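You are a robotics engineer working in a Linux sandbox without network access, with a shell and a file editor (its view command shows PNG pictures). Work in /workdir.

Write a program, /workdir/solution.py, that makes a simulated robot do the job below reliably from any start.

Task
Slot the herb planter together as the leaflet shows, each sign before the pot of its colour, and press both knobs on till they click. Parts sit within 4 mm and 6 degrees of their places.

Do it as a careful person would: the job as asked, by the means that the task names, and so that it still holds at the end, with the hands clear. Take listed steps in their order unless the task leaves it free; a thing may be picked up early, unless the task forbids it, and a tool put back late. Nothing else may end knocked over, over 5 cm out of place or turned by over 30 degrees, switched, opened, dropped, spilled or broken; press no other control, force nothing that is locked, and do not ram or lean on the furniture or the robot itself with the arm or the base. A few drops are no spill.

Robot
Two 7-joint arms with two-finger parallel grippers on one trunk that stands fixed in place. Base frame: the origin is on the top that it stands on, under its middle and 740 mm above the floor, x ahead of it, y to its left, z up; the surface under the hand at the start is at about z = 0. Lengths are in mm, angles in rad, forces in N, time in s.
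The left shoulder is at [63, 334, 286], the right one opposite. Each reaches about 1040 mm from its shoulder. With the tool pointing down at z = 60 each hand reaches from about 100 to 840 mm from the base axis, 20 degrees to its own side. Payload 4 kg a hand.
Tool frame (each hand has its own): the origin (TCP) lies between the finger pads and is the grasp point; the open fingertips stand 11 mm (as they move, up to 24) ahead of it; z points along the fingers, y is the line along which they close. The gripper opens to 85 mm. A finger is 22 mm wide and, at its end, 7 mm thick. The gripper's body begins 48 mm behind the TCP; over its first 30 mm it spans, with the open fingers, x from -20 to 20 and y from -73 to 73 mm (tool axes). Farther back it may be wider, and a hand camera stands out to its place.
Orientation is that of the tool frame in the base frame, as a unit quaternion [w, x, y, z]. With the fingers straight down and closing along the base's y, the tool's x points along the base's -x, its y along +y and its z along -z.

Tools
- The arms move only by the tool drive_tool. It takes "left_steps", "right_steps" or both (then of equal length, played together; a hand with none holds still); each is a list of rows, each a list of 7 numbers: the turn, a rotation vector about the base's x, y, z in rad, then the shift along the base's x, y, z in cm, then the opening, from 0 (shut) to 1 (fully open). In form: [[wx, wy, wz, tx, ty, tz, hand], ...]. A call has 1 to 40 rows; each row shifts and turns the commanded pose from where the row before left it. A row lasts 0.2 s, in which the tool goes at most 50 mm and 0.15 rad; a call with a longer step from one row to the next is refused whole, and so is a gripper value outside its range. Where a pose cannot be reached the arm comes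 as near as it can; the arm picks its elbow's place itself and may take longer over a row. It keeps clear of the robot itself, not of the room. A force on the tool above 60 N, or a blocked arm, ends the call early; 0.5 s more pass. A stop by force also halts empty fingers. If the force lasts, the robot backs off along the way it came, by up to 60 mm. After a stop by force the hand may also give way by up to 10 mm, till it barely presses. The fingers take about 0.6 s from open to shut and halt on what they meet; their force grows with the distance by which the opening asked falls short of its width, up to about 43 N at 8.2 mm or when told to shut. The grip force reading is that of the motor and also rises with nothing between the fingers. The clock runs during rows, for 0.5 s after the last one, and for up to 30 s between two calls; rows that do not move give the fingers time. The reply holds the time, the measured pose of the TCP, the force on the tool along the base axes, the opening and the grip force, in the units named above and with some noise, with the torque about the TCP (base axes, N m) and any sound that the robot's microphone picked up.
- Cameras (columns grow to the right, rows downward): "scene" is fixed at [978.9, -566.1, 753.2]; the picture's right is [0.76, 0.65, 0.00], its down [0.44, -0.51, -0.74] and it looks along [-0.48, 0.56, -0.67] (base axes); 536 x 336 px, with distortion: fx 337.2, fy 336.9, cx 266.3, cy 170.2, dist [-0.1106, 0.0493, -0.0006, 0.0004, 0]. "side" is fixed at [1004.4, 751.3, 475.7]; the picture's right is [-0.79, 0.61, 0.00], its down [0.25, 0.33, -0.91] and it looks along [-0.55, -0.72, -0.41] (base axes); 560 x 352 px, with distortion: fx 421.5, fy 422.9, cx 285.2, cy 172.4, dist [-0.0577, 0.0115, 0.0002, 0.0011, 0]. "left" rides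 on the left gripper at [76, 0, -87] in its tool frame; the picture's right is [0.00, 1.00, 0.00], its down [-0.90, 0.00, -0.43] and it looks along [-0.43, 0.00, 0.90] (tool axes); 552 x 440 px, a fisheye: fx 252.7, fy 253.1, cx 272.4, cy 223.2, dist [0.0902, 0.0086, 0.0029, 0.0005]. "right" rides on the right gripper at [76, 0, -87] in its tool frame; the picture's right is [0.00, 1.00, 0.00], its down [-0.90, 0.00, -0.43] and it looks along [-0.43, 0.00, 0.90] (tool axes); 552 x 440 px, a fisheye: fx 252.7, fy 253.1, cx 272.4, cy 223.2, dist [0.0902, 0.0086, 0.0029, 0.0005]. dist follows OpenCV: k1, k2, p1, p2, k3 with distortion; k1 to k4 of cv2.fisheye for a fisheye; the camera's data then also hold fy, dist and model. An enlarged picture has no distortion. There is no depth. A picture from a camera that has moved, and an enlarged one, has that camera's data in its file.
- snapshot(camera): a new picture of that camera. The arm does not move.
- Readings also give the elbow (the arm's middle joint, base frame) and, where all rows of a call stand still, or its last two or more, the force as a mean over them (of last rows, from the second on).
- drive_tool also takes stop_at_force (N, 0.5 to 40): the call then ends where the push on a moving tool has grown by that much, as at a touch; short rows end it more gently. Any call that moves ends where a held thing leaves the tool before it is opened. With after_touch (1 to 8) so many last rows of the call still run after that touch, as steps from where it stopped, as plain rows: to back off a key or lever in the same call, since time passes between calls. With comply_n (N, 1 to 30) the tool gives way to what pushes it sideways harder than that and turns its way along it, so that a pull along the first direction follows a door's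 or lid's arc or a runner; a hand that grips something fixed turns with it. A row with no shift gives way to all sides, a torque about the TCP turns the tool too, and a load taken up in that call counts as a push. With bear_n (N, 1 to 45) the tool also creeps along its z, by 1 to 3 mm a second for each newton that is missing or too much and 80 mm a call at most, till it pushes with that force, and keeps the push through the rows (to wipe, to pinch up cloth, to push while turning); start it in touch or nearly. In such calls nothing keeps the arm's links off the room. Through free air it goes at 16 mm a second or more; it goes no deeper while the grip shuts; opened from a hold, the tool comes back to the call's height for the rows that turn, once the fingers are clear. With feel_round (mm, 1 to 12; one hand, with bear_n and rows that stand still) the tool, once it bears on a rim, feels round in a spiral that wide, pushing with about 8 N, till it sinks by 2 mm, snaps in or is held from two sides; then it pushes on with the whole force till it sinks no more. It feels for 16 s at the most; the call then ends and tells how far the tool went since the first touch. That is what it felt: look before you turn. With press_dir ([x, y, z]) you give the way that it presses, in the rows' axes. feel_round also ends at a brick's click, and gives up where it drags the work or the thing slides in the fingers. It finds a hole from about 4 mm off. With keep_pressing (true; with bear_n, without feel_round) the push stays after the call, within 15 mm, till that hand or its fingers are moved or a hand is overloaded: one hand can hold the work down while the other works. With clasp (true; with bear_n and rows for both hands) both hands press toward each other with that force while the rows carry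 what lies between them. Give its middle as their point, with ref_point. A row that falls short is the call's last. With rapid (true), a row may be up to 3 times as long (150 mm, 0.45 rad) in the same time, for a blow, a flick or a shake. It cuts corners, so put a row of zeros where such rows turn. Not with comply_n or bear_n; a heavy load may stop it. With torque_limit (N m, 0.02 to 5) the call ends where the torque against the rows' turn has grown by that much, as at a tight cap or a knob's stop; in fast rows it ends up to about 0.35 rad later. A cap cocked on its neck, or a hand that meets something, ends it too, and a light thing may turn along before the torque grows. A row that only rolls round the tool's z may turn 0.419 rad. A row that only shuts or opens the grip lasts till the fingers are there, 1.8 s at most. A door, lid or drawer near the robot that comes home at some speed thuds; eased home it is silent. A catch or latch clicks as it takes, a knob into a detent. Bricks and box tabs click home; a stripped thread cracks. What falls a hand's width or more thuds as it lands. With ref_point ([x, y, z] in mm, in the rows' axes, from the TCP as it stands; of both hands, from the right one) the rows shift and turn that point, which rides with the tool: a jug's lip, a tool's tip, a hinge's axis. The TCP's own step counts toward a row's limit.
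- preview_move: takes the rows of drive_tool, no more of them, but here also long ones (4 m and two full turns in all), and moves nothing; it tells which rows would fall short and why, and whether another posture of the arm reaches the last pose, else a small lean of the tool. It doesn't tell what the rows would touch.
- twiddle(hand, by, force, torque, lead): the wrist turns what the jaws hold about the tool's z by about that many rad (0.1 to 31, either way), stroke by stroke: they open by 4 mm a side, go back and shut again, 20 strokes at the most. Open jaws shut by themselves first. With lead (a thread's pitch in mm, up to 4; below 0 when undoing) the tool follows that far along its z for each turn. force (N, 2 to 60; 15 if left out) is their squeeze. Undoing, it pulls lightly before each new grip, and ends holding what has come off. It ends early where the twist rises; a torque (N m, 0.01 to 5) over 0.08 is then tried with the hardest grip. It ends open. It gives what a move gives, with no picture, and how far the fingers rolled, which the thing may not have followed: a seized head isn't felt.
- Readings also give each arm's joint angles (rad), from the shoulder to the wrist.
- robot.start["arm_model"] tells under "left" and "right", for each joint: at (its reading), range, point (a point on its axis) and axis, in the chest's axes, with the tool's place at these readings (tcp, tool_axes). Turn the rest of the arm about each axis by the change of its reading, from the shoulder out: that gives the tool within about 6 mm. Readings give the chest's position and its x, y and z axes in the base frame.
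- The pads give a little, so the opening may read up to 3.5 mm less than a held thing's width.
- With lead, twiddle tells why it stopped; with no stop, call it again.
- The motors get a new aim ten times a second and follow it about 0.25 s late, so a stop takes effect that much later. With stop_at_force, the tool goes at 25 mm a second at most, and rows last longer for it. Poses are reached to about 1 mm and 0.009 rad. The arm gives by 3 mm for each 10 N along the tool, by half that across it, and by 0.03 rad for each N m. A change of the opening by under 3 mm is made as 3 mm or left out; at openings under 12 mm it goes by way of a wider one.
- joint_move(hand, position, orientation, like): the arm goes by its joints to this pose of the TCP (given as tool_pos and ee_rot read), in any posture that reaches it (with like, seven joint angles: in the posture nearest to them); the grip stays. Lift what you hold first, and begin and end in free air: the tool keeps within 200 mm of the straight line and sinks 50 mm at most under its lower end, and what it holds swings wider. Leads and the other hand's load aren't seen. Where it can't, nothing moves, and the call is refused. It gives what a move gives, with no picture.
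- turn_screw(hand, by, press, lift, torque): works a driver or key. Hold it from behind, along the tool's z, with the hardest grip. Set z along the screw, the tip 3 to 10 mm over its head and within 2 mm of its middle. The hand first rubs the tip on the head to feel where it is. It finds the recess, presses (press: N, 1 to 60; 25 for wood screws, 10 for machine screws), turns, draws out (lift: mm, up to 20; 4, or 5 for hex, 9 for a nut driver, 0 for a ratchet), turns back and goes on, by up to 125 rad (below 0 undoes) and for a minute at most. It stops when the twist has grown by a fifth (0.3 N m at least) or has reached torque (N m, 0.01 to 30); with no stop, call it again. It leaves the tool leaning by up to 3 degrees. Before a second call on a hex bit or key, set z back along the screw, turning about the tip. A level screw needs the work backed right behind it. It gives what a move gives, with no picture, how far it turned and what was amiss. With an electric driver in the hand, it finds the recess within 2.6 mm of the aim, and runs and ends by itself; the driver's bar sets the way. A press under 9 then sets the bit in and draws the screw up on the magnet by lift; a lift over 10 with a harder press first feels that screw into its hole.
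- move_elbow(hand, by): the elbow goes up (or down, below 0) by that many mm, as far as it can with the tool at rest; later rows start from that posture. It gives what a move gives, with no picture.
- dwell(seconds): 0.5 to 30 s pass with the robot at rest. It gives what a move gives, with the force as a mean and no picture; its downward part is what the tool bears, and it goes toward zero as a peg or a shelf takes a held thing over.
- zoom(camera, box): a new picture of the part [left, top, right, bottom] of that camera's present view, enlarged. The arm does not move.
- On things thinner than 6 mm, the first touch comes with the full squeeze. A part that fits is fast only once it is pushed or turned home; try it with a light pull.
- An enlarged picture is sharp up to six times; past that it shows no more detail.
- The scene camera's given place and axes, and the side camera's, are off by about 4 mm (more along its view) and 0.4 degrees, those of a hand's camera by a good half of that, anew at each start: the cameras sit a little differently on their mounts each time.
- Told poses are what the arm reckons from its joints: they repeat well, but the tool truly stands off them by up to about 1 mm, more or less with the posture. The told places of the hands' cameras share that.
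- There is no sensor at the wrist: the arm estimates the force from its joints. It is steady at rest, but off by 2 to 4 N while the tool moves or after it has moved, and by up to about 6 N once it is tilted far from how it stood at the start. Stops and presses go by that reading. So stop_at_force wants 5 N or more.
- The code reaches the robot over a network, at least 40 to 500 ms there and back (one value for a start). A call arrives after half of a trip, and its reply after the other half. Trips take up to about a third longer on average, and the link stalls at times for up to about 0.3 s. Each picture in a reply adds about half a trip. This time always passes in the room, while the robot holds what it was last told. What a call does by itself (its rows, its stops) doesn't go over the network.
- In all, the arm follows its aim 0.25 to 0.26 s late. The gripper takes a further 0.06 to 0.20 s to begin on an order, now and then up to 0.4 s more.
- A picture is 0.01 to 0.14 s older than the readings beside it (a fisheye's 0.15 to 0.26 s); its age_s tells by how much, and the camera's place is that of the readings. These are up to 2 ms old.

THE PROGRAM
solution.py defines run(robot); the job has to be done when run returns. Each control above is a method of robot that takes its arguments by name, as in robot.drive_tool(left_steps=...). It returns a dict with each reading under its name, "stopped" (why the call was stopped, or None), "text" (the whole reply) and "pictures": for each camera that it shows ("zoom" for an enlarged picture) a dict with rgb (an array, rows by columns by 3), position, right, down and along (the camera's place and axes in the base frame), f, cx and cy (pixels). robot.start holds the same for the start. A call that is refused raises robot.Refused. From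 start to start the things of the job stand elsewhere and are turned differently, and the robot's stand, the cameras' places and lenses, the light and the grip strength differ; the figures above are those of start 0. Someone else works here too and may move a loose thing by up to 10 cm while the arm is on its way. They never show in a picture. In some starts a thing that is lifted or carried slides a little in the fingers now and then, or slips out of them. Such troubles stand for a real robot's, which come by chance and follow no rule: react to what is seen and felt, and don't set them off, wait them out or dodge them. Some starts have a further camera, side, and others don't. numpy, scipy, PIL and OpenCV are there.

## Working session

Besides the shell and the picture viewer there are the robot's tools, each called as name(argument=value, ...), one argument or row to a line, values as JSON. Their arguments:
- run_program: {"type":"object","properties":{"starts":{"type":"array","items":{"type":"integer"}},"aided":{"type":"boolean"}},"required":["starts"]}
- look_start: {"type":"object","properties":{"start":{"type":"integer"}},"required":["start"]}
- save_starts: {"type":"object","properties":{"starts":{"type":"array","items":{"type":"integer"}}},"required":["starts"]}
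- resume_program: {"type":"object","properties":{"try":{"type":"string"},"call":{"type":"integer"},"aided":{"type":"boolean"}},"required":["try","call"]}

Start 0 reads:
t: 0.0
left_tool_pos: [482.0, 418.0, 290.9]
left_ee_rot: [0.0, 0.004, 1.0, -0.001]
left_wrist_force: [0.0, -0.2, -0.1]
left_wrist_torque: [-0.12, 0.04, -0.05]
left_opening: 85.2
left_grip_force: 0.1
left_joint angles: [0.586, 0.517, 1.262, 1.564, -0.496, 1.426, -2.424]
left_elbow: [243.0, 220.0, 649.0]
right_tool_pos: [450.0, -93.4, 275.4]
right_ee_rot: [0.0, 0.001, 1.0, 0.0]
right_wrist_force: [0.1, -0.1, 0.0]
right_wrist_torque: [0.05, 0.02, 0.0]
right_opening: 85.2
right_grip_force: 0.1
right_joint angles: [0.199, 0.431, -0.52, 1.473, 0.218, 1.295, 2.402]
right_elbow: [230.9, -302.0, 668.9]
chest position: [0.3, -0.0, 285.7]
chest axes: [[1.0, -0.0004, 0.0], [0.0004, 1.0, 0.0], [0.0, 0.0, 1.0]]
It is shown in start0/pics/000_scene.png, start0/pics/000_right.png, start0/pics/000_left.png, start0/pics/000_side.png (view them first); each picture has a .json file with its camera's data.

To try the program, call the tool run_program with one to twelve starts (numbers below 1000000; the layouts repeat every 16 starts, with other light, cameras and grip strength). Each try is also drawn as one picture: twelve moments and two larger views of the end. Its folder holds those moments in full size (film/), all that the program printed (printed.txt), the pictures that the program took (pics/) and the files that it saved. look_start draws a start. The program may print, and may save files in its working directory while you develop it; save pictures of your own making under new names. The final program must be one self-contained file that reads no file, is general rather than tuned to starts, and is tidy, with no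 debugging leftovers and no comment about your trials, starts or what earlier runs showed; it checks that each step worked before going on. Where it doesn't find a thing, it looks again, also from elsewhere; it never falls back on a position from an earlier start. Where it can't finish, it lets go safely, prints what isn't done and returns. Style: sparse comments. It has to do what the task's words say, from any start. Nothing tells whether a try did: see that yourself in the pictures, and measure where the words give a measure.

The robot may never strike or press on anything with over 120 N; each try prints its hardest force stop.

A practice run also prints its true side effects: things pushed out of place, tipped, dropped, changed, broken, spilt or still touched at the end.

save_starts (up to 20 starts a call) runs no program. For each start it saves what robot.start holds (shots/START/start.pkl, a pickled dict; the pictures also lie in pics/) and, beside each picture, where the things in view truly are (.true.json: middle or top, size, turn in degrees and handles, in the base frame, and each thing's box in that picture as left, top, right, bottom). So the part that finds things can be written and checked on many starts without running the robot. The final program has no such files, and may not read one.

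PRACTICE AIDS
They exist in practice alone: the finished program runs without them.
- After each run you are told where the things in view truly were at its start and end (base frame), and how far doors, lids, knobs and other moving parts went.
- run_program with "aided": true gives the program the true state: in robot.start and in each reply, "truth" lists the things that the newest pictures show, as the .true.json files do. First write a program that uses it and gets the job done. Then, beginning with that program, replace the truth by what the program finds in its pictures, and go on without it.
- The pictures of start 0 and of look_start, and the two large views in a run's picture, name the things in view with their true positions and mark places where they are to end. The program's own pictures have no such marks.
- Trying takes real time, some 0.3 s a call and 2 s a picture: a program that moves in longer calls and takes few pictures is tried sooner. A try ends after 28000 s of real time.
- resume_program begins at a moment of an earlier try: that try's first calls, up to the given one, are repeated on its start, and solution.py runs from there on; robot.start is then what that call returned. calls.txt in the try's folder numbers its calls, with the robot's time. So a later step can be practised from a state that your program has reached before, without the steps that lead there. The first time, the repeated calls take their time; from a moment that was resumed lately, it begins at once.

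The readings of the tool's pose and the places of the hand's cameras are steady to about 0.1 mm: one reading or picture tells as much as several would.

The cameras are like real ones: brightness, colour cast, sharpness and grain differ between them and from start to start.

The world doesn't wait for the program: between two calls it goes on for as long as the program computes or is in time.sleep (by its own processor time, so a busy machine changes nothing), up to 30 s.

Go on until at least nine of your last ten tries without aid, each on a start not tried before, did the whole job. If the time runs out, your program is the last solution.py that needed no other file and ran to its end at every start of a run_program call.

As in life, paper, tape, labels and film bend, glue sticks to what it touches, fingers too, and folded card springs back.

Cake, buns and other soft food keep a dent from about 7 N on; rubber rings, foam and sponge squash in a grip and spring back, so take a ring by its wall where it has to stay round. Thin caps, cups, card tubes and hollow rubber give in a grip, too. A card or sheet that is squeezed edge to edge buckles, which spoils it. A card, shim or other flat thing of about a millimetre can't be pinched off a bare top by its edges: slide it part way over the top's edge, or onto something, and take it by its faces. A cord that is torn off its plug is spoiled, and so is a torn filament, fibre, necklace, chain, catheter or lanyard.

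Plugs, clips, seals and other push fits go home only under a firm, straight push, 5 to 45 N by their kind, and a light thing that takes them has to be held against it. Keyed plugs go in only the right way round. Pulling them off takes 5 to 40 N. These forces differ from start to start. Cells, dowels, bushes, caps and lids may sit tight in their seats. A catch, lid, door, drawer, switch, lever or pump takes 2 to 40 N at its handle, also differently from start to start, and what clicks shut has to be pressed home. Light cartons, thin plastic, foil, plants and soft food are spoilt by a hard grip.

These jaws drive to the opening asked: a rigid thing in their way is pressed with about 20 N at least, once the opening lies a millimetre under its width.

```bash
cd /workdir; ls -laR . | head -50; cat start0/pics/*.json; nproc; free -g; python3 -V
```

```text
.:
total 16
drwxr-xr-x  4 agent agent 4096 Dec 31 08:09 .
drwxr-xr-x 22 root  root  4096 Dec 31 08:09 ..
drwxr-xr-x  2 agent agent 4096 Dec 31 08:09 pics
drwxr-xr-x  3 agent agent 4096 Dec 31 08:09 start0

./pics:
total 8
drwxr-xr-x 2 agent agent 4096 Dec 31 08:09 .
drwxr-xr-x 4 agent agent 4096 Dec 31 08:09 ..

./start0:
total 12
drwxr-xr-x 3 agent agent 4096 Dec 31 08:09 .
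drwxr-xr-x 4 agent agent 4096 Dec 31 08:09 ..
drwxr-xr-x 2 agent agent 4096 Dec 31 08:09 pics

./start0/pics:
total 1344
drwxr-xr-x 2 agent agent   4096 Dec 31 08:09 .
drwxr-xr-x 3 agent agent   4096 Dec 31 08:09 ..
-rw-r--r-- 1 agent agent    267 Jan  1  1970 000_left.json
-rw-r--r-- 1 agent agent 309070 Jan  1  1970 000_left.png
-rw-r--r-- 1 agent agent    268 Jan  1  1970 000_right.json
-rw-r--r-- 1 agent agent 328598 Jan  1  1970 000_right.png
-rw-r--r-- 1 agent agent    273 Jan  1  1970 000_scene.json
-rw-r--r-- 1 agent agent 336472 Jan  1  1970 000_scene.png
-rw-r--r-- 1 agent agent    274 Jan  1  1970 000_side.json
-rw-r--r-- 1 agent agent 367813 Jan  1  1970 000_side.png
{"position": [405.9, 418.4, 378.0], "right": [0.0057, 1.0, 0.0001], "down": [0.9026, -0.0052, 0.4304], "along": [0.4303, -0.0024, -0.9027], "f": 252.7, "cx": 272.4, "cy": 223.2, "fy": 253.1, "dist": [0.0902, 0.0086, 0.0029, 0.0005], "model": "fisheye", "age_s": 0.22}{"position": [374.1, -95.1, 362.5], "right": [0.0019, 1.0, 0.0004], "down": [0.9027, -0.0018, 0.4304], "along": [0.4304, -0.0005, -0.9027], "f": 252.7, "cx": 272.4, "cy": 223.2, "fy": 253.1, "dist": [0.0902, 0.0086, 0.0029, 0.0005], "model": "fisheye", "age_s": 0.209}{"position": [978.9, -566.1, 753.2], "right": [0.7604, 0.6495, 0.0], "down": [0.4353, -0.5096, -0.7421], "along": [-0.482, 0.5643, -0.6703], "f": 337.2, "cx": 266.3, "cy": 170.2, "fy": 336.9, "dist": [-0.1106, 0.0493, -0.0006, 0.0004, 0], "model": "radial", "age_s": 0.037}{"position": [1004.4, 751.3, 475.7], "right": [-0.7944, 0.6074, 0.0], "down": [0.2493, 0.3261, -0.9119], "along": [-0.5538, -0.7244, -0.4104], "f": 421.5, "cx": 285.2, "cy": 172.4, "fy": 422.9, "dist": [-0.0577, 0.0115, 0.0002, 0.0011, 0], "model": "radial", "age_s": 0.035}2
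               total        used        free      shared  buff/cache   available
Mem:               3           0           3           0           0           3
Swap:              0           0           0
Python 3.13.15
```

View /workdir/start0/pics/000_scene.png

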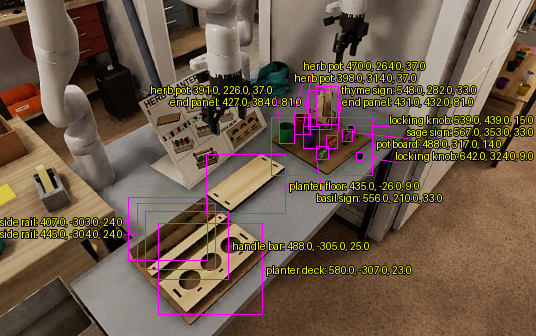

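View /workdir/start0/pics/000_right.png

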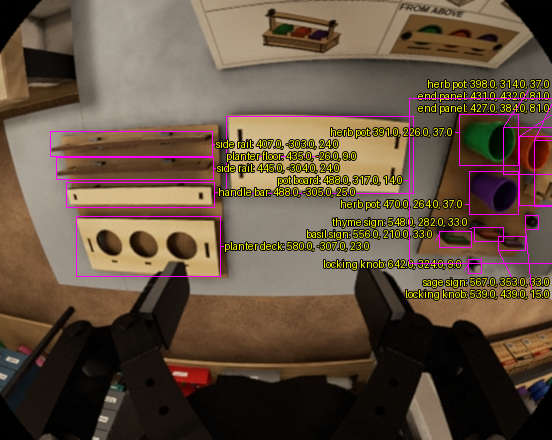

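View /workdir/start0/pics/000_left.png

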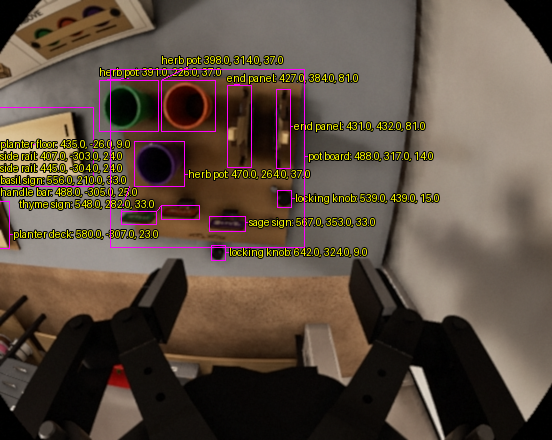

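View /workdir/start0/pics/000_side.png

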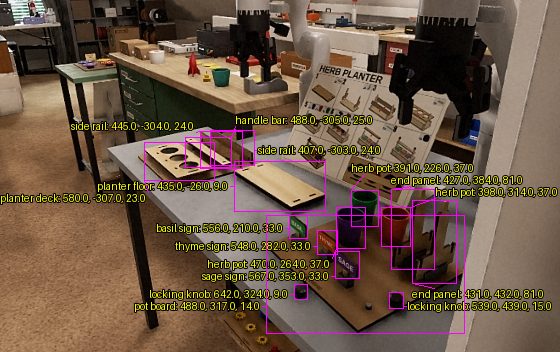

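save_starts(
  starts=[0,1,2,3,4,5,6,7,8,9,10,11,12,13,14,15],
)

```text
shots/0: start.pkl, pics/000_scene.true.json, pics/000_right.true.json, pics/000_left.true.json, pics/000_side.true.json
shots/1: start.pkl, pics/000_scene.true.json, pics/000_right.true.json, pics/000_left.true.json, pics/000_side.true.json
shots/2: start.pkl, pics/000_scene.true.json, pics/000_right.true.json, pics/000_left.true.json, pics/000_side.true.json
shots/3: start.pkl, pics/000_scene.true.json, pics/000_right.true.json, pics/000_left.true.json, pics/000_side.true.json
shots/4: start.pkl, pics/000_scene.true.json, pics/000_right.true.json, pics/000_left.true.json, pics/000_side.true.json
shots/5: start.pkl, pics/000_scene.true.json, pics/000_right.true.json, pics/000_left.true.json, pics/000_side.true.json
shots/6: start.pkl, pics/000_scene.true.json, pics/000_right.true.json, pics/000_left.true.json, pics/000_side.true.json
shots/7: start.pkl, pics/000_scene.true.json, pics/000_right.true.json, pics/000_left.true.json, pics/000_side.true.json
shots/8: start.pkl, pics/000_scene.true.json, pics/000_right.true.json, pics/000_left.true.json, pics/000_side.true.json
shots/9: start.pkl, pics/000_scene.true.json, pics/000_right.true.json, pics/000_left.true.json, pics/000_side.true.json
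shots/10: start.pkl, pics/000_scene.true.json, pics/000_right.true.json, pics/000_left.true.json, pics/000_side.true.json
shots/11: start.pkl, pics/000_scene.true.json, pics/000_right.true.json, pics/000_left.true.json, pics/000_side.true.json
shots/12: start.pkl, pics/000_scene.true.json, pics/000_right.true.json, pics/000_left.true.json, pics/000_side.true.json
shots/13: start.pkl, pics/000_scene.true.json, pics/000_right.true.json, pics/000_left.true.json, pics/000_side.true.json
shots/14: start.pkl, pics/000_scene.true.json, pics/000_right.true.json, pics/000_left.true.json, pics/000_side.true.json
shots/15: start.pkl, pics/000_scene.true.json, pics/000_right.true.json, pics/000_left.true.json, pics/000_side.true.json
```

```bash
cd /workdir; ls -R shots | head -40; cat shots/0/pics/*scene*.true.json
```

```text
shots:
0
1
10
11
12
13
14
15
2
3
4
5
6
7
8
9

shots/0:
pics
start.pkl

shots/0/pics:
000_left.json
000_left.png
000_left.true.json
000_right.json
000_right.png
000_right.true.json
000_scene.json
000_scene.png
000_scene.true.json
000_side.json
000_side.png
000_side.true.json

shots/1:
pics
start.pkl

{"time_s": 0.0, "things": [{"name": "planter floor", "centre": [435.0, -26.0, 9.0], "size": [250.0, 104.0, 18.0], "yaw": 90.0, "tilt": 0, "foot_top_z": [0.0, 18.0], "box": [206, 154, 285, 213]}, {"name": "end panel", "centre": [427.0, 384.0, 81.0], "size": [6.0, 100.0, 150.0], "yaw": 86.0, "tilt": 0, "foot_top_z": [6.0, 156.0], "box": [308, 90, 331, 129]}, {"name": "side rail", "centre": [445.0, -304.0, 24.0], "size": [250.0, 6.0, 36.0], "yaw": 89.0, "tilt": 0, "foot_top_z": [6.0, 42.0], "box": [137, 203, 215, 269]}, {"name": "end panel", "centre": [431.0, 432.0, 81.0], "size": [6.0, 100.0, 150.0], "yaw": 86.0, "tilt": 0, "foot_top_z": [6.0, 156.0], "box": [316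, 86, 338, 124]}, {"name": "side rail", "centre": [407.0, -303.0, 24.0], "size": [250.0, 6.0, 36.0], "yaw": 89.0, "tilt": 0, "foot_top_z": [6.0, 42.0], "box": [128, 197, 207, 260]}, {"name": "planter deck", "centre": [580.0, -307.0, 23.0], "size": [250.0, 104.0, 6.0], "yaw": 89.0, "tilt": 0, "foot_top_z": [20.0, 26.0], "box": [158, 223, 262, 314]}, {"name": "handle bar", "centre": [488.0, -305.0, 25.0], "size": [250.0, 26.0, 9.0], "yaw": 89.0, "tilt": 0, "foot_top_z": [20.0, 29.0], "box": [145, 211, 228, 279]}, {"name": "herb pot", "centre": [391.0, 226.0, 37.0], "size": [56.0, 56.0, 62.0], "yaw": 86.0, "tilt": 0, "foot_top_z": [6.0, 68.0], "box": [279, 121, 294, 143]}, {"name": "basil sign", "centre": [556.0, 210.0, 33.0], "size": [52.0, 5.0, 54.0], "yaw": 86.0, "tilt": 0, "foot_top_z": [6.0, 60.0], "box": [316, 146, 328, 159]}, {"name": "herb pot", "centre": [398.0, 314.0, 37.0], "size": [56.0, 56.0, 62.0], "yaw": 86.0, "tilt": 0, "foot_top_z": [6.0, 68.0], "box": [294, 113, 310, 134]}, {"name": "thyme sign", "centre": [548.0, 282.0, 33.0], "size": [52.0, 5.0, 54.0], "yaw": 86.0, "tilt": 0, "foot_top_z": [6.0, 60.0], "box": [326, 135, 337, 148]}, {"name": "herb pot", "centre": [470.0, 264.0, 37.0], "size": [56.0, 56.0, 62.0], "yaw": 86.0, "tilt": 0, "foot_top_z": [6.0, 68.0], "box": [303, 126, 319, 148]}, {"name": "sage sign", "centre": [567.0, 353.0, 33.0], "size": [52.0, 5.0, 54.0], "yaw": 86.0, "tilt": 0, "foot_top_z": [6.0, 60.0], "box": [342, 129, 352, 141]}, {"name": "locking knob", "centre": [642.0, 324.0, 9.0], "size": [22.0, 22.0, 17.0], "yaw": -39.0, "tilt": 0, "foot_top_z": [0.0, 17.0], "box": [356, 152, 363, 160]}, {"name": "locking knob", "centre": [539.0, 439.0, 15.0], "size": [22.0, 22.0, 17.0], "yaw": 167.0, "tilt": 0, "foot_top_z": [6.0, 23.0], "box":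 [347, 125, 354, 131]}, {"name": "pot board", "centre": [488.0, 317.0, 14.0], "size": [270.0, 260.0, 28.0], "yaw": 86.0, "tilt": 0, "foot_top_z": [0.0, 28.0], "box": [271, 117, 372, 175]}]}
```

```bash
cd /workdir; cat > show_truth.py <<'E'
import json,glob,pickle
for s in range(16):
    th={}
    for f in sorted(glob.glob(f'shots/{s}/pics/*.true.json')):
        d=json.load(open(f))
        for t in d['things']:
            th[(t['name'],tuple(t['centre']))]=t
    st=pickle.load(open(f'shots/{s}/start.pkl','rb'))
    print('==',s,st['left_tool_pos'],st['right_tool_pos'],list(st['pictures']), st['chest position'], st['pictures']['scene']['position'])
    for k,t in sorted(th.items()):
        print('  ',t['name'],t['centre'],t['size'],t['yaw'],t['tilt'],{a:b for a,b in t.items() if a not in('name','centre','size','yaw','tilt','box','foot_top_z')})
E
python3 show_truth.py | sed 's/\.0//g; s/ {}//'; python3 -c "
import pickle
st=pickle.load(open('shots/0/start.pkl','rb'))
for k,v in st.items():
    if k!='pictures': print(k,v)
for k,v in st['pictures'].items(): print(k,{a:(b if a!='rgb' else b.shape) for a,b in v.items()})
"; pip list 2>/dev/null
```

```text
== 0 [482, 418, 290.9] [450, -93.4, 275.4] ['scene', 'right', 'left', 'side'] [0.3, -0, 285.7] [ 978.9 -566.1  753.2]
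   basil sign [556, 210, 33] [52, 5, 54] 86 0
   end panel [427, 384, 81] [6, 100, 150] 86 0
   end panel [431, 432, 81] [6, 100, 150] 86 0
   handle bar [488, -305, 25] [250, 26, 9] 89 0
   herb pot [391, 226, 37] [56, 56, 62] 86 0
   herb pot [398, 314, 37] [56, 56, 62] 86 0
   herb pot [470, 264, 37] [56, 56, 62] 86 0
   locking knob [539, 439, 15] [22, 22, 17] 167 0
   locking knob [642, 324, 9] [22, 22, 17] -39 0
   planter deck [580, -307, 23] [250, 104, 6] 89 0
   planter floor [435, -26, 9] [250, 104, 18] 90 0
   pot board [488, 317, 14] [270, 260, 28] 86 0
   sage sign [567, 353, 33] [52, 5, 54] 86 0
   side rail [407, -303, 24] [250, 6, 36] 89 0
   side rail [445, -304, 24] [250, 6, 36] 89 0
   thyme sign [548, 282, 33] [52, 5, 54] 86 0
== 1 [491.7, 389.4, 285.3] [451.8, -84.9, 318.3] ['scene', 'right', 'left', 'side'] [-0.1, -0.1, 285.7] [1082.   569.   650.4]
   basil sign [581, 225, 33] [52, 5, 54] 93 0
   end panel [428, 429, 81] [6, 100, 150] 93 0
   end panel [431, 381, 81] [6, 100, 150] 93 0
   handle bar [488, -279, 25] [250, 26, 9] 95 0
   herb pot [411, 308, 37] [56, 56, 62] 93 0
   herb pot [415, 220, 37] [56, 56, 62] 93 0
   herb pot [489, 268, 37] [56, 56, 62] 93 0
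   locking knob [562, 427, 15] [22, 22, 17] -142 0
   locking knob [638, 394, 11] [22, 22, 17] 116 17
   planter deck [579, -271, 23] [250, 104, 6] 95 0
   planter floor [495, 29, 9] [250, 104, 18] 66 0
   pot board [500, 322, 14] [270, 260, 28] 93 0
   sage sign [574, 368, 33] [52, 5, 54] 93 0
   side rail [407, -286, 24] [250, 6, 36] 95 0
   side rail [445, -282, 24] [250, 6, 36] 95 0
   thyme sign [564, 296, 33] [52, 5, 54] 93 0
== 2 [447.4, 309.5, 350.7] [373.4, -50.1, 296.7] ['scene', 'right', 'left', 'side'] [-0, -0, 285.8] [904.6 443.8 932.1]
   basil sign [626, 228, 33] [52, 5, 54] 91 0
   end panel [478, 436, 81] [6, 100, 150] 91 0
   end panel [480, 388, 81] [6, 100, 150] 91 0
   handle bar [543, -265, 25] [250, 26, 9] 91 0
   herb pot [457, 316, 37] [56, 56, 62] 91 0
   herb pot [460, 228, 37] [56, 56, 62] 91 0
   herb pot [534, 274, 37] [56, 56, 62] 91 0
   locking knob [572, 395, 15] [22, 22, 17] 176 0
   locking knob [650, 457, 15] [22, 22, 17] 1 0
   planter deck [635, -263, 23] [250, 104, 6] 91 0
   planter floor [501, 40, 9] [250, 104, 18] 80 0
   planter leaflet [236, 33, 133] [420, 193, 265] 77 0
   sage sign [622, 372, 33] [52, 5, 54] 91 0
   side rail [462, -266, 24] [250, 6, 36] 91 0
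   side rail [500, -265, 24] [250, 6, 36] 91 0
   thyme sign [610, 300, 33] [52, 5, 54] 91 0
== 3 [449.2, 305.9, 348.7] [458.4, -25.5, 249.6] ['scene', 'right', 'left', 'side'] [-0, -0.1, 285.7] [992. 567. 810.]
   basil sign [576, 213, 33] [52, 5, 54] 90 0
   end panel [434, 377, 81] [6, 100, 150] 90 0
   end panel [434, 425, 81] [6, 100, 150] 90 0
   handle bar [466, -289, 25] [250, 26, 9] 94 0
   herb pot [410, 217, 37] [56, 56, 62] 90 0
   herb pot [410, 305, 37] [56, 56, 62] 90 0
   herb pot [486, 261, 37] [56, 56, 62] 90 0
   locking knob [379, 460, 12] [22, 22, 17] -90 18
   locking knob [641, 450, 9] [22, 22, 17] -6 0
   planter deck [558, -283, 23] [250, 104, 6] 94 0
   planter floor [525, 26, 9] [250, 104, 18] 103 0
   planter leaflet [203, -13, 133] [420, 193, 265] 95 0
   sage sign [576, 357, 33] [52, 5, 54] 90 0
   side rail [385, -294, 24] [250, 6, 36] 94 0
   side rail [423, -292, 24] [250, 6, 36] 94 0
   thyme sign [562, 285, 33] [52, 5, 54] 90 0
== 4 [520.1, 403.2, 301.3] [499.4, -335, 244.3] ['scene', 'right', 'left', 'side'] [0, 0.1, 285.7] [1198.3  804.1  940.5]
   basil sign [631, 210, 33] [52, 5, 54] 89 0
   end panel [491, 376, 81] [6, 100, 150] 89 0
   end panel [491, 424, 81] [6, 100, 150] 89 0
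   handle bar [547, -308, 25] [250, 26, 9] 98 0
   herb pot [465, 216, 37] [56, 56, 62] 89 0
   herb pot [466, 304, 37] [56, 56, 62] 89 0
   herb pot [541, 259, 37] [56, 56, 62] 89 0
   locking knob [585, 421, 15] [22, 22, 17] 89 0
   locking knob [682, 411, 15] [22, 22, 17] 164 0
   planter deck [638, -295, 23] [250, 104, 6] 98 0
   planter floor [515, 5, 9] [250, 104, 18] 114 0
   rail board [579, -303, 10] [270, 260, 20] 98 0
   sage sign [633, 354, 33] [52, 5, 54] 89 0
   side rail [466, -319, 24] [250, 6, 36] 98 0
   side rail [504, -314, 24] [250, 6, 36] 98 0
   thyme sign [618, 282, 33] [52, 5, 54] 89 0
== 5 [436.6, 323.4, 351.9] [457.3, -48.8, 268.8] ['scene', 'right', 'left', 'side'] [-0.1, -0.2, 285.7] [1133.5  573.7 1150. ]
   basil sign [576, 213, 33] [52, 5, 54] 90 0
   end panel [434, 377, 81] [6, 100, 150] 90 0
   end panel [434, 425, 81] [6, 100, 150] 90 0
   handle bar [482, -270, 25] [250, 26, 9] 93 0
   herb pot [410, 217, 37] [56, 56, 62] 90 0
   herb pot [410, 305, 37] [56, 56, 62] 90 0
   herb pot [486, 261, 37] [56, 56, 62] 90 0
   locking knob [425, 460, 12] [22, 22, 17] 39 18
   locking knob [641, 344, 11] [22, 22, 17] -19 18
   planter deck [574, -265, 23] [250, 104, 6] 93 0
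   planter floor [484, 20, 9] [250, 104, 18] 91 0
   planter leaflet [207, 29, 133] [420, 193, 265] 76 0
   sage sign [576, 357, 33] [52, 5, 54] 90 0
   side rail [401, -274, 24] [250, 6, 36] 93 0
   side rail [439, -272, 24] [250, 6, 36] 93 0
   thyme sign [562, 285, 33] [52, 5, 54] 90 0
== 6 [449.2, 304.8, 260.1] [373.5, -47.6, 299.6] ['scene', 'right', 'left', 'side'] [0, 0.1, 285.7] [1368.3 -945.2 1301.7]
   basil sign [606, 207, 33] [52, 5, 54] 82 0
   end panel [489, 390, 81] [6, 100, 150] 82 0
   end panel [496, 437, 81] [6, 100, 150] 82 0
   handle bar [531, -284, 25] [250, 26, 9] 91 0
   herb pot [442, 235, 37] [56, 56, 62] 82 0
   herb pot [455, 322, 37] [56, 56, 62] 82 0
   herb pot [524, 267, 37] [56, 56, 62] 82 0
   locking knob [572, 430, 15] [22, 22, 17] 178 0
   locking knob [683, 299, 12] [22, 22, 17] 126 21
   planter deck [623, -282, 23] [250, 104, 6] 91 0
   planter floor [593, 12, 9] [250, 104, 18] 93 0
   planter leaflet [228, -3, 133] [420, 193, 265] 96 0
   sage sign [627, 349, 33] [52, 5, 54] 82 0
   side rail [450, -285, 24] [250, 6, 36] 91 0
   side rail [488, -285, 24] [250, 6, 36] 91 0
   thyme sign [602, 280, 33] [52, 5, 54] 82 0
== 7 [446.4, 310.7, 282.1] [374.1, -35.8, 345.4] ['scene', 'right', 'left', 'side'] [-0, 0, 285.7] [941.8 642.2 780.5]
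   basil sign [633, 208, 33] [52, 5, 54] 91 0
   end panel [486, 417, 81] [6, 100, 150] 91 0
   end panel [487, 369, 81] [6, 100, 150] 91 0
   handle bar [518, -298, 25] [250, 26, 9] 98 0
   herb pot [465, 297, 37] [56, 56, 62] 91 0
   herb pot [466, 209, 37] [56, 56, 62] 91 0
   herb pot [542, 254, 37] [56, 56, 62] 91 0
   locking knob [510, 461, 9] [22, 22, 17] 176 0
   locking knob [657, 437, 15] [22, 22, 17] 12 0
   planter deck [609, -285, 23] [250, 104, 6] 98 0
   planter floor [567, 9, 9] [250, 104, 18] 103 0
   pot board [554, 309, 14] [270, 260, 28] 91 0
   sage sign [630, 352, 33] [52, 5, 54] 91 0
   side rail [438, -308, 24] [250, 6, 36] 98 0
   side rail [475, -303, 24] [250, 6, 36] 98 0
   thyme sign [617, 280, 33] [52, 5, 54] 91 0
== 8 [457.2, 396.9, 329.5] [375.7, -20.9, 311.8] ['scene', 'right', 'left', 'side'] [0.1, -0, 285.7] [896.8 386.3 942.7]
   basil sign [576, 213, 33] [52, 5, 54] 90 0
   end panel [434, 377, 81] [6, 100, 150] 90 0
   end panel [434, 425, 81] [6, 100, 150] 90 0
   handle bar [479, -300, 25] [250, 26, 9] 94 0
   herb pot [410, 217, 37] [56, 56, 62] 90 0
   herb pot [410, 305, 37] [56, 56, 62] 90 0
   herb pot [486, 261, 37] [56, 56, 62] 90 0
   locking knob [627, 379, 15] [22, 22, 17] 40 0
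   locking knob [642, 211, 11] [22, 22, 17] 53 17
   planter deck [571, -294, 23] [250, 104, 6] 94 0
   planter floor [505, -4, 9] [250, 104, 18] 99 0
   planter leaflet [216, 18, 133] [420, 193, 265] 89 0
   sage sign [576, 357, 33] [52, 5, 54] 90 0
   side rail [398, -305, 24] [250, 6, 36] 94 0
   side rail [436, -302, 24] [250, 6, 36] 94 0
   thyme sign [562, 285, 33] [52, 5, 54] 90 0
== 9 [467.4, 276.8, 333.1] [444, -118.9, 247.2] ['scene', 'right', 'left', 'side'] [0.1, -0.1, 285.9] [1302.1  424.9 1155.9]
   basil sign [638, 202, 33] [52, 5, 54] 90 0
   end panel [494, 365, 81] [6, 100, 150] 90 0
   end panel [494, 413, 81] [6, 100, 150] 90 0
   handle bar [524, -309, 25] [250, 26, 9] 84 0
   herb pot [471, 293, 37] [56, 56, 62] 90 0
   herb pot [472, 205, 37] [56, 56, 62] 90 0
   herb pot [547, 249, 37] [56, 56, 62] 90 0
   locking knob [563, 459, 9] [22, 22, 17] -99 0
   locking knob [601, 399, 15] [22, 22, 17] -9 0
   planter deck [616, -318, 23] [250, 104, 6] 84 0
   planter floor [574, -7, 9] [250, 104, 18] 72 0
   planter leaflet [249, -50, 133] [420, 193, 265] 75 0
   sage sign [637, 346, 33] [52, 5, 54] 90 0
   side rail [443, -300, 24] [250, 6, 36] 84 0
   side rail [481, -304, 24] [250, 6, 36] 84 0
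   thyme sign [623, 274, 33] [52, 5, 54] 90 0
== 10 [459.4, 411.1, 302.7] [376.7, -9.8, 309] ['scene', 'right', 'left', 'side'] [0.1, 0.1, 285.7] [1177.1 -737.4  940.8]
   basil sign [576, 213, 33] [52, 5, 54] 90 0
   end panel [434, 377, 81] [6, 100, 150] 90 0
   end panel [434, 425, 81] [6, 100, 150] 90 0
   handle bar [492, -263, 25] [250, 26, 9] 88 0
   herb pot [410, 217, 37] [56, 56, 62] 90 0
   herb pot [410, 305, 37] [56, 56, 62] 90 0
   herb pot [486, 261, 37] [56, 56, 62] 90 0
   locking knob [437, 461, 11] [22, 22, 17] -8 17
   locking knob [608, 433, 15] [22, 22, 17] 31 0
   planter deck [584, -266, 23] [250, 104, 6] 88 0
   planter floor [513, 37, 9] [250, 104, 18] 92 0
   planter leaflet [181, 65, 133] [420, 193, 265] 90 0
   sage sign [576, 357, 33] [52, 5, 54] 90 0
   side rail [411, -261, 24] [250, 6, 36] 88 0
   side rail [449, -262, 24] [250, 6, 36] 88 0
   thyme sign [562, 285, 33] [52, 5, 54] 90 0
== 11 [454.5, 385.6, 344.6] [373.2, -50.8, 334.2] ['scene', 'right', 'left', 'side'] [-0.1, -0.1, 285.7] [ 949.8 -543.1  804.7]
   basil sign [576, 213, 33] [52, 5, 54] 90 0
   end panel [434, 377, 81] [6, 100, 150] 90 0
   end panel [434, 425, 81] [6, 100, 150] 90 0
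   handle bar [485, -299, 25] [250, 26, 9] 86 0
   herb pot [410, 217, 37] [56, 56, 62] 90 0
   herb pot [410, 305, 37] [56, 56, 62] 90 0
   herb pot [486, 261, 37] [56, 56, 62] 90 0
   locking knob [591, 456, 12] [22, 22, 17] 84 25
   locking knob [652, 437, 9] [22, 22, 17] -147 0
   planter deck [577, -305, 23] [250, 104, 6] 86 0
   planter floor [511, 37, 9] [250, 104, 18] 89 0
   planter leaflet [229, 2, 133] [420, 193, 265] 97 0
   sage sign [576, 357, 33] [52, 5, 54] 90 0
   side rail [405, -294, 24] [250, 6, 36] 86 0
   side rail [442, -297, 24] [250, 6, 36] 86 0
   thyme sign [562, 285, 33] [52, 5, 54] 90 0
== 12 [466.5, 418.9, 351.3] [374.9, -26.4, 282.7] ['scene', 'right', 'left', 'side'] [-0.1, -0.1, 285.8] [ 958.5 -423.3  800.5]
   basil sign [515, 210, 33] [52, 5, 54] 86 0
   end panel [384, 383, 81] [6, 100, 150] 86 0
   end panel [387, 431, 81] [6, 100, 150] 86 0
   handle bar [424, -258, 25] [250, 26, 9] 89 0
   herb pot [350, 225, 37] [56, 56, 62] 86 0
   herb pot [355, 312, 37] [56, 56, 62] 86 0
   herb pot [428, 263, 37] [56, 56, 62] 86 0
   locking knob [466, 376, 15] [22, 22, 17] 162 0
   locking knob [550, 430, 15] [22, 22, 17] 14 0
   planter deck [516, -259, 23] [250, 104, 6] 89 0
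   planter floor [413, 30, 9] [250, 104, 18] 93 0
   planter leaflet [174, -46, 133] [420, 193, 265] 91 0
   sage sign [525, 353, 33] [52, 5, 54] 86 0
   side rail [343, -256, 24] [250, 6, 36] 89 0
   side rail [381, -257, 24] [250, 6, 36] 89 0
   thyme sign [506, 282, 33] [52, 5, 54] 86 0
== 13 [500.8, 441.5, 314.7] [455.3, -63.2, 260.7] ['scene', 'right', 'left', 'side'] [-0.1, 0, 285.9] [1064.3  575.3  740.7]
   basil sign [567, 222, 33] [52, 5, 54] 89 0
   end panel [426, 388, 81] [6, 100, 150] 89 0
   end panel [427, 436, 81] [6, 100, 150] 89 0
   handle bar [474, -273, 25] [250, 26, 9] 88 0
   herb pot [401, 228, 37] [56, 56, 62] 89 0
   herb pot [401, 316, 37] [56, 56, 62] 89 0
   herb pot [477, 271, 37] [56, 56, 62] 89 0
   locking knob [552, 435, 15] [22, 22, 17] -133 0
   locking knob [640, 458, 9] [22, 22, 17] -26 0
   planter deck [567, -276, 23] [250, 104, 6] 88 0
   planter floor [565, 30, 9] [250, 104, 18] 93 0
   planter leaflet [183, -24, 133] [420, 193, 265] 91 0
   sage sign [568, 366, 33] [52, 5, 54] 89 0
   side rail [393, -271, 24] [250, 6, 36] 88 0
   side rail [431, -272, 24] [250, 6, 36] 88 0
   thyme sign [553, 294, 33] [52, 5, 54] 89 0
== 14 [509.9, 364.8, 279.4] [370.5, -61.4, 321.3] ['scene', 'right', 'left', 'side'] [0.1, 0, 285.6] [ 920.4 -640.3  717.9]
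   basil sign [584, 216, 33] [52, 5, 54] 91 0
   end panel [440, 379, 81] [6, 100, 150] 91 0
   end panel [440, 427, 81] [6, 100, 150] 91 0
   handle bar [487, -285, 25] [250, 26, 9] 84 0
   herb pot [417, 306, 37] [56, 56, 62] 91 0
   herb pot [418, 218, 37] [56, 56, 62] 91 0
   herb pot [494, 263, 37] [56, 56, 62] 91 0
   locking knob [536, 393, 15] [22, 22, 17] -138 0
   locking knob [632, 456, 12] [22, 22, 17] -37 26
   planter deck [579, -294, 23] [250, 104, 6] 84 0
   planter floor [495, 16, 9] [250, 104, 18] 119 0
   pot board [507, 317, 14] [270, 260, 28] 91 0
   sage sign [583, 360, 33] [52, 5, 54] 91 0
   side rail [407, -277, 24] [250, 6, 36] 84 0
   side rail [444, -281, 24] [250, 6, 36] 84 0
   thyme sign [569, 288, 33] [52, 5, 54] 91 0
== 15 [461.2, 286.6, 298.5] [449.1, -98, 260.1] ['scene', 'right', 'left', 'side'] [0.1, 0.1, 285.9] [1149.6  585.1 1175.4]
   basil sign [633, 219, 33] [52, 5, 54] 92 0
   end panel [482, 425, 81] [6, 100, 150] 92 0
   end panel [484, 377, 81] [6, 100, 150] 92 0
   handle bar [546, -289, 25] [250, 26, 9] 93 0
   herb pot [463, 304, 37] [56, 56, 62] 92 0
   herb pot [467, 216, 37] [56, 56, 62] 92 0
   herb pot [541, 263, 37] [56, 56, 62] 92 0
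   locking knob [652, 391, 15] [22, 22, 17] -173 0
   locking knob [652, 452, 15] [22, 22, 17] -129 0
   planter deck [638, -284, 23] [250, 104, 6] 93 0
   planter floor [492, 5, 9] [250, 104, 18] 96 0
   pot board [552, 318, 14] [270, 260, 28] 92 0
   sage sign [627, 363, 33] [52, 5, 54] 92 0
   side rail [465, -294, 24] [250, 6, 36] 93 0
   side rail [503, -292, 24] [250, 6, 36] 93 0
   thyme sign [616, 291, 33] [52, 5, 54] 92 0
stopped None
text t: 0.0
left_tool_pos: [482.0, 418.0, 290.9]
left_ee_rot: [0.0, 0.004, 1.0, -0.001]
left_wrist_force: [0.0, -0.2, -0.1]
left_wrist_torque: [-0.12, 0.04, -0.05]
left_opening: 85.2
left_grip_force: 0.1
left_joint angles: [0.586, 0.517, 1.262, 1.564, -0.496, 1.426, -2.424]
left_elbow: [243.0, 220.0, 649.0]
right_tool_pos: [450.0, -93.4, 275.4]
right_ee_rot: [0.0, 0.001, 1.0, 0.0]
right_wrist_force: [0.1, -0.1, 0.0]
right_wrist_torque: [0.05, 0.02, 0.0]
right_opening: 85.2
right_grip_force: 0.1
right_joint angles: [0.199, 0.431, -0.52, 1.473, 0.218, 1.295, 2.402]
right_elbow: [230.9, -302.0, 668.9]
chest position: [0.3, -0.0, 285.7]
chest axes: [[1.0, -0.0004, 0.0], [0.0004, 1.0, 0.0], [0.0, 0.0, 1.0]]
t 0.0
left_tool_pos [482.0, 418.0, 290.9]
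left_ee_rot [0.0, 0.004, 1.0, -0.001]
left_wrist_force [0.0, -0.2, -0.1]
left_wrist_torque [-0.12, 0.04, -0.05]
left_opening 85.2
left_grip_force 0.1
left_joint angles [0.586, 0.517, 1.262, 1.564, -0.496, 1.426, -2.424]
left_elbow [243.0, 220.0, 649.0]
right_tool_pos [450.0, -93.4, 275.4]
right_ee_rot [0.0, 0.001, 1.0, 0.0]
right_wrist_force [0.1, -0.1, 0.0]
right_wrist_torque [0.05, 0.02, 0.0]
right_opening 85.2
right_grip_force 0.1
right_joint angles [0.199, 0.431, -0.52, 1.473, 0.218, 1.295, 2.402]
right_elbow [230.9, -302.0, 668.9]
chest position [0.3, -0.0, 285.7]
chest axes [[1.0, -0.0004, 0.0], [0.0004, 1.0, 0.0], [0.0, 0.0, 1.0]]
arm_model {'left': {'at': [0.58573, 0.51644, 1.2617, 1.56451, -0.49602, 1.42663, -2.42461], 'range': [[-3.05433, 3.05433], [-2.19911, 2.19911], [-3.05433, 3.05433], [0.03491, 2.53073], [-3.05433, 3.05433], [-2.04204, 2.04204], [-3.05433, 3.05433]], 'point': [[60.0, 330.0, -128.3], [63.0, 334.5, 0.0], [153.1, 282.4, 183.0], [242.9, 220.4, 362.9], [402.5, 350.5, 329.8], [482.0, 418.7, 314.4], [482.1, 418.4, 147.0]], 'axis': [[0.0, 0.0, -1.0], [0.5528, 0.8333, 0.0], [0.4114, -0.273, 0.8696], [-0.5221, 0.7115, 0.4703], [0.7497, 0.6458, -0.1447], [-0.6527, 0.7576, -0.0006], [-0.0004, -0.0011, -1.0]], 'slides': [False, False, False, False, False, False, False], 'tcp': [482.0, 418.3, 4.9], 'tool_axes': [[-1.0, 0.0057, 0.0004], [0.0057, 1.0, -0.0011], [-0.0004, -0.0011, -1.0]]}, 'right': {'at': [0.19897, 0.4311, -0.51993, 1.47393, 0.21764, 1.29469, 2.4007], 'range': [[-3.05433, 3.05433], [-2.19911, 2.19911], [-3.05433, 3.05433], [0.03491, 2.53073], [-3.05433, 3.05433], [-2.04204, 2.04204], [-3.05433, 3.05433]], 'point': [[60.0, -330.0, -128.3], [61.1, -335.3, 0.0], [148.5, -324.1, 191.2], [230.8, -301.9, 383.6], [375.1, -162.0, 328.0], [450.3, -93.3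, 299.1], [450.1, -93.2, 131.6]], 'axis': [[0.0, 0.0, 1.0], [-0.1977, 0.9803, 0.0], [-0.4097, -0.0826, -0.9085], [-0.614, 0.7616, 0.2076], [-0.7112, -0.6478, 0.2731], [-0.6734, 0.7393, -0.0001], [0.0004, 0.0004, 1.0]], 'slides': [False, False, False, False, False, False, False], 'tcp': [450.1, -93.3, -10.4], 'tool_axes': [[-1.0, 0.0021, 0.0004], [0.0021, 1.0, -0.0004], [-0.0004, -0.0004, -1.0]]}}
scene {'position': array([ 978.9, -566.1,  753.2]), 'right': array([0.7604, 0.6495, 0.    ]), 'down': array([ 0.4353, -0.5096, -0.7421]), 'along': array([-0.482 ,  0.5643, -0.6703]), 'f': 337.2, 'cx': 266.3, 'cy': 170.2, 'fy': 336.9, 'dist': array([-0.1106,  0.0493, -0.0006,  0.0004,  0.    ]), 'model': 'radial', 'age_s': 0.037, 'rgb': (336, 536, 3)}
right {'position': array([374.1, -95.1, 362.5]), 'right': array([1.9e-03, 1.0e+00, 4.0e-04]), 'down': array([ 0.9027, -0.0018,  0.4304]), 'along': array([ 4.304e-01, -5.000e-04, -9.027e-01]), 'f': 252.7, 'cx': 272.4, 'cy': 223.2, 'fy': 253.1, 'dist': array([0.0902, 0.0086, 0.0029, 0.0005]), 'model': 'fisheye', 'age_s': 0.209, 'rgb': (440, 552, 3)}
left {'position': array([405.9, 418.4, 378. ]), 'right': array([5.7e-03, 1.0e+00, 1.0e-04]), 'down': array([ 0.9026, -0.0052,  0.4304]), 'along': array([ 0.4303, -0.0024, -0.9027]), 'f': 252.7, 'cx': 272.4, 'cy': 223.2, 'fy': 253.1, 'dist': array([0.0902, 0.0086, 0.0029, 0.0005]), 'model': 'fisheye', 'age_s': 0.22, 'rgb': (440, 552, 3)}
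side {'position': array([1004.4,  751.3,  475.7]), 'right': array([-0.7944,  0.6074,  0.    ]), 'down': array([ 0.2493,  0.3261, -0.9119]), 'along': array([-0.5538, -0.7244, -0.4104]), 'f': 421.5, 'cx': 285.2, 'cy': 172.4, 'fy': 422.9, 'dist': array([-0.0577,  0.0115,  0.0002,  0.0011,  0.    ]), 'model': 'radial', 'age_s': 0.035, 'rgb': (352, 560, 3)}
```

```bash
cd /workdir; python3 -c "
import cv2,numpy as np,scipy,PIL
print(cv2.__version__,np.__version__,scipy.__version__,PIL.__version__)
for cam in ['scene','side','left','right']:
    ims=[cv2.resize(cv2.imread(f'shots/{s}/pics/000_{cam}.png'),(500,320 if cam in('scene','side') else 400)) for s in range(16)]
    cv2.imwrite(f'/tmp/m_{cam}.png',np.vstack([np.hstack(ims[i*4:i*4+4]) for i in range(4)]))
for s in range(16):
    import json
    print(s,[ (cv2.imread(f'shots/{s}/pics/000_{cam}.png').shape[:2], json.load(open(f'shots/{s}/pics/000_{cam}.json'))['f']) for cam in ['scene','side','left','right']])
"; python3 -c "import torch" ; python3 -c "import sklearn"; python3 -c "import matplotlib"; python3 -c "import numba"; which gcc g++ cc
```

```text
4.12.0 2.3.5 1.16.1 12.3.0
0 [((336, 536), 337.2), ((352, 560), 421.5), ((440, 552), 252.7), ((440, 552), 252.7)]
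1 [((336, 536), 354.8), ((352, 560), 428.2), ((440, 552), 252.7), ((440, 552), 252.7)]
2 [((336, 536), 313.7), ((352, 560), 436.3), ((440, 552), 252.7), ((440, 552), 252.7)]
3 [((336, 536), 318.5), ((352, 560), 452.4), ((440, 552), 252.7), ((440, 552), 252.7)]
4 [((336, 536), 405.2), ((352, 560), 452.4), ((440, 552), 252.7), ((440, 552), 252.7)]
5 [((336, 536), 405.2), ((352, 560), 452.4), ((440, 552), 252.7), ((440, 552), 252.7)]
6 [((336, 536), 405.2), ((352, 560), 452.4), ((440, 552), 252.7), ((440, 552), 252.7)]
7 [((336, 536), 306.5), ((352, 560), 452.4), ((440, 552), 252.7), ((440, 552), 252.7)]
8 [((336, 536), 334.6), ((352, 560), 452.4), ((440, 552), 252.7), ((440, 552), 252.7)]
9 [((336, 536), 405.2), ((352, 560), 424.7), ((440, 552), 252.7), ((440, 552), 252.7)]
10 [((336, 536), 405.2), ((352, 560), 452.4), ((440, 552), 252.7), ((440, 552), 252.7)]
11 [((336, 536), 311.1), ((352, 560), 403.8), ((440, 552), 252.7), ((440, 552), 252.7)]
12 [((336, 536), 343.0), ((352, 560), 451.4), ((440, 552), 252.7), ((440, 552), 252.7)]
13 [((336, 536), 331.8), ((352, 560), 452.4), ((440, 552), 252.7), ((440, 552), 252.7)]
14 [((336, 536), 314.6), ((352, 560), 407.9), ((440, 552), 252.7), ((440, 552), 252.7)]
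15 [((336, 536), 405.2), ((352, 560), 396.8), ((440, 552), 252.7), ((440, 552), 252.7)]Traceback (most recent call last):
  File "<string>", line 1, in <module>
    import torch
ModuleNotFoundError: No module named 'torch'
Traceback (most recent call last):
  File "<string>", line 1, in <module>
    import sklearn
ModuleNotFoundError: No module named 'sklearn'
Traceback (most recent call last):
  File "<string>", line 1, in <module>
    import matplotlib
ModuleNotFoundError: No module named 'matplotlib'
Traceback (most recent call last):
  File "<string>", line 1, in <module>
    import numba
ModuleNotFoundError: No module named 'numba'
which: no gcc in (/usr/local/sbin:/usr/local/bin:/usr/sbin:/usr/bin:/sbin:/bin)
which: no g++ in (/usr/local/sbin:/usr/local/bin:/usr/sbin:/usr/bin:/sbin:/bin)
which: no cc in (/usr/local/sbin:/usr/local/bin:/usr/sbin:/usr/bin:/sbin:/bin)
```

View /tmp/m_scene.png

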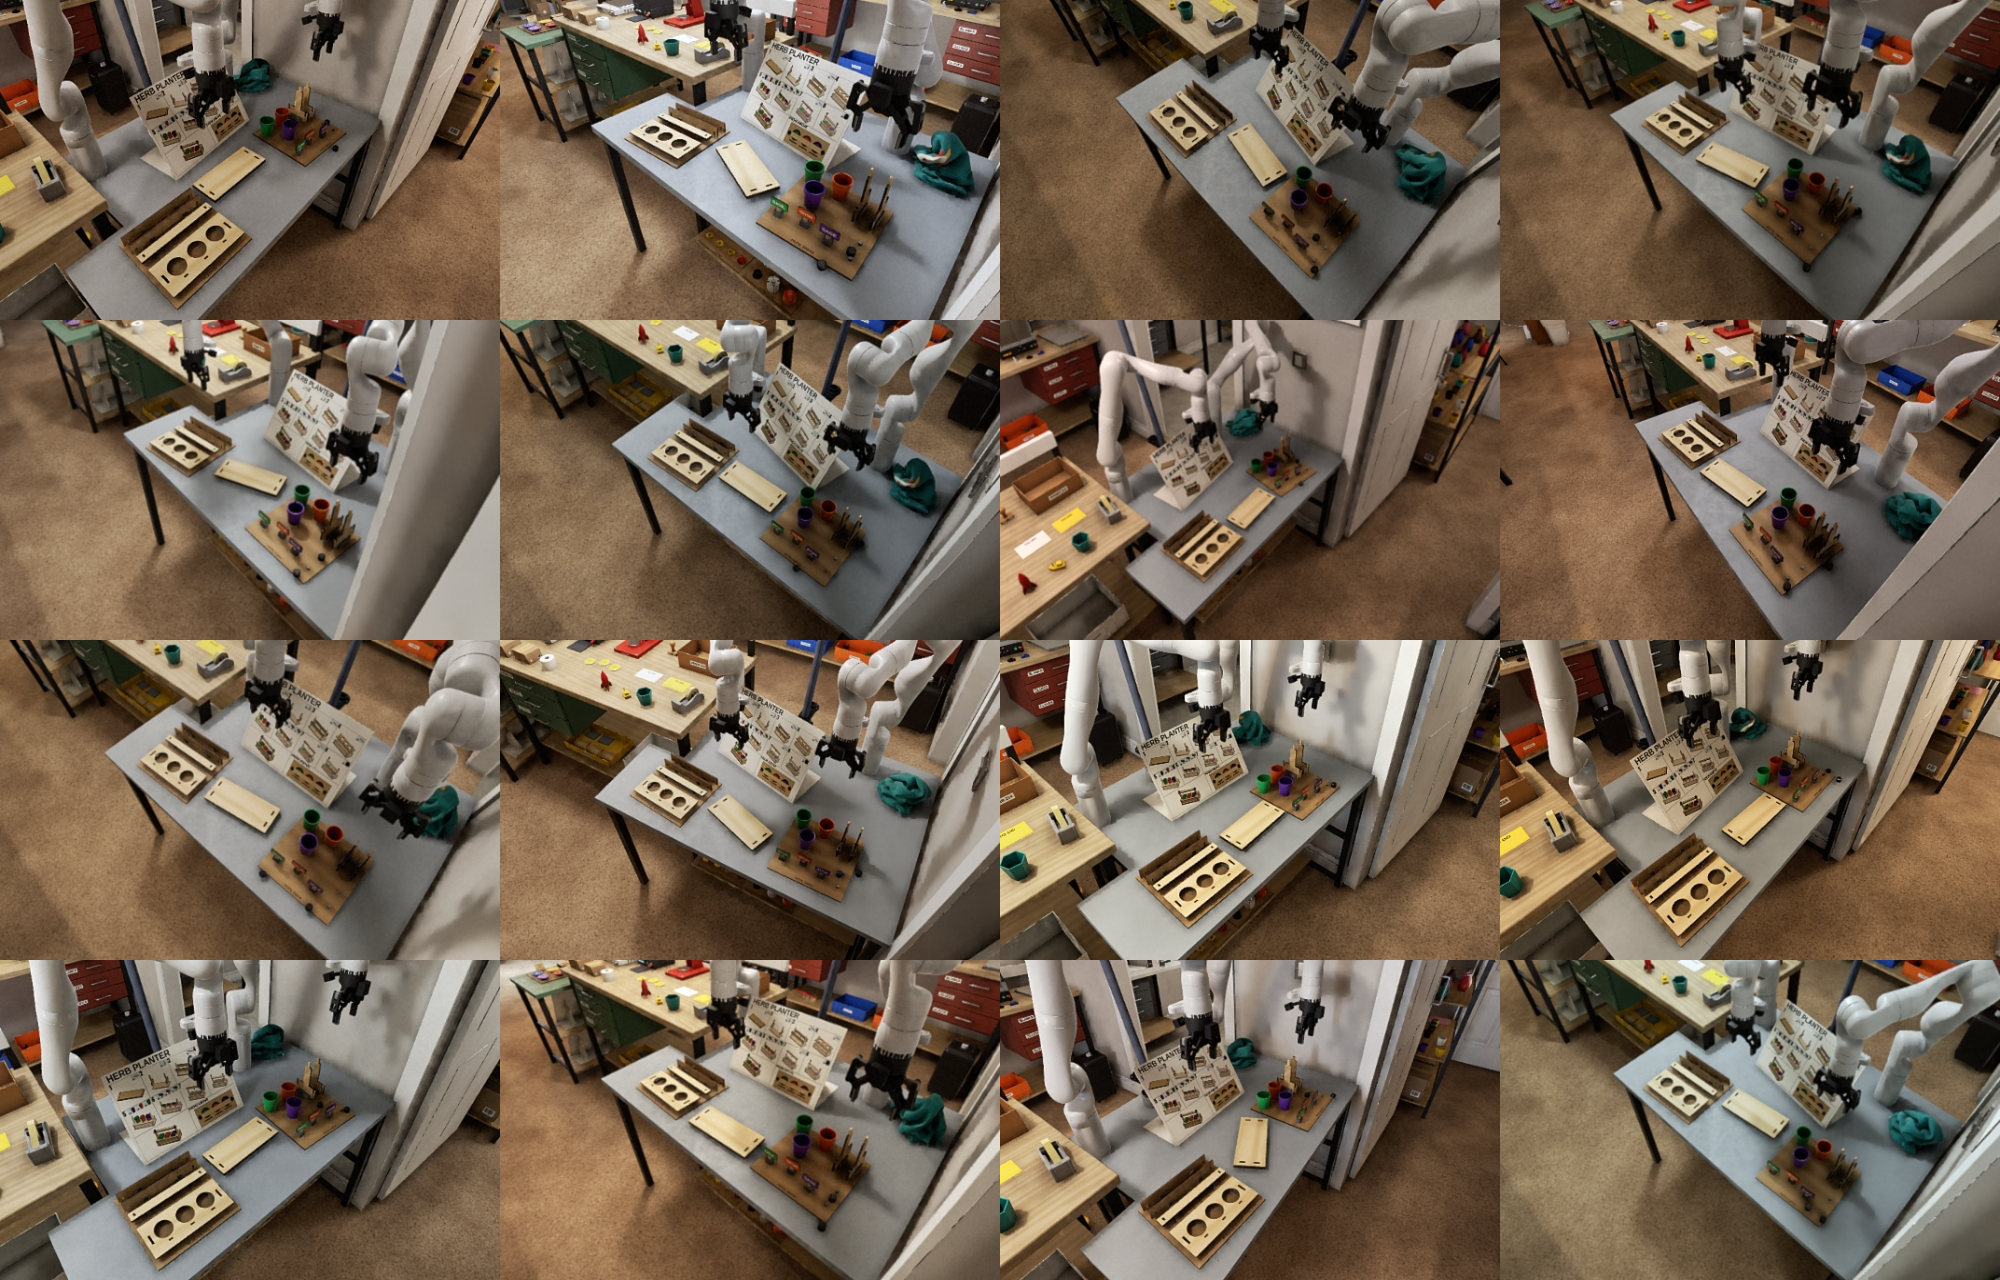

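```bash
cd /workdir; cat > solution.py <<'E'
import numpy as np, cv2, pickle, time
def proj(p, P):
    P=np.atleast_2d(P)-p['position']
    X=np.stack([P@p['right'],P@p['down'],P@p['along']],1)
    x=X[:,:2]/X[:,2:]
    if p.get('model')=='fisheye':
        r=np.linalg.norm(x,axis=1); th=np.arctan(r); k=p['dist']
        x=x*((th*(1+k[0]*th**2+k[1]*th**4+k[2]*th**6+k[3]*th**8))/r)[:,None]
    elif p.get('model')=='radial':
        r2=(x**2).sum(1);k=p['dist']; x=x*(1+k[0]*r2+k[1]*r2*r2)[:,None]
    return x*[p['f'],p.get('fy',p['f'])]+[p['cx'],p['cy']]
def run(robot):
    st=robot.start
    print(st.keys()); print(st.get('truth'))
    def z(cam,P,h,pic=None):
        pic=pic or st['pictures'][cam]
        u,v=proj(pic,np.array(P,float))[0]
        t=time.time()
        r=robot.zoom(camera=cam,box=[int(u-h*1.25),int(v-h),int(u+h*1.25),int(v+h)])
        print(cam,P,time.time()-t,r['text'],{k:(v if k!='rgb' else v.shape) for k,v in r['pictures']['zoom'].items()})
    r=robot.drive_tool(left_steps=[[0,0,0,0,0,4,1]]*3,right_steps=[[0,0,0,0,-4,2,1]]*4)
    print(r['text'],r.keys(),r['pictures'].keys())
    z('side',[200,0,133],65)
    z('scene',[200,0,133],60)
    z('side',[430,400,80],50)
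    z('side',[570,300,30],50)
    z('side',[490,-280,20],30)
    z('side',[495,29,10],35)
    z('scene',[430,400,80],35)
    z('scene',[490,-280,20],40)
E
```

```text
(no output)
```

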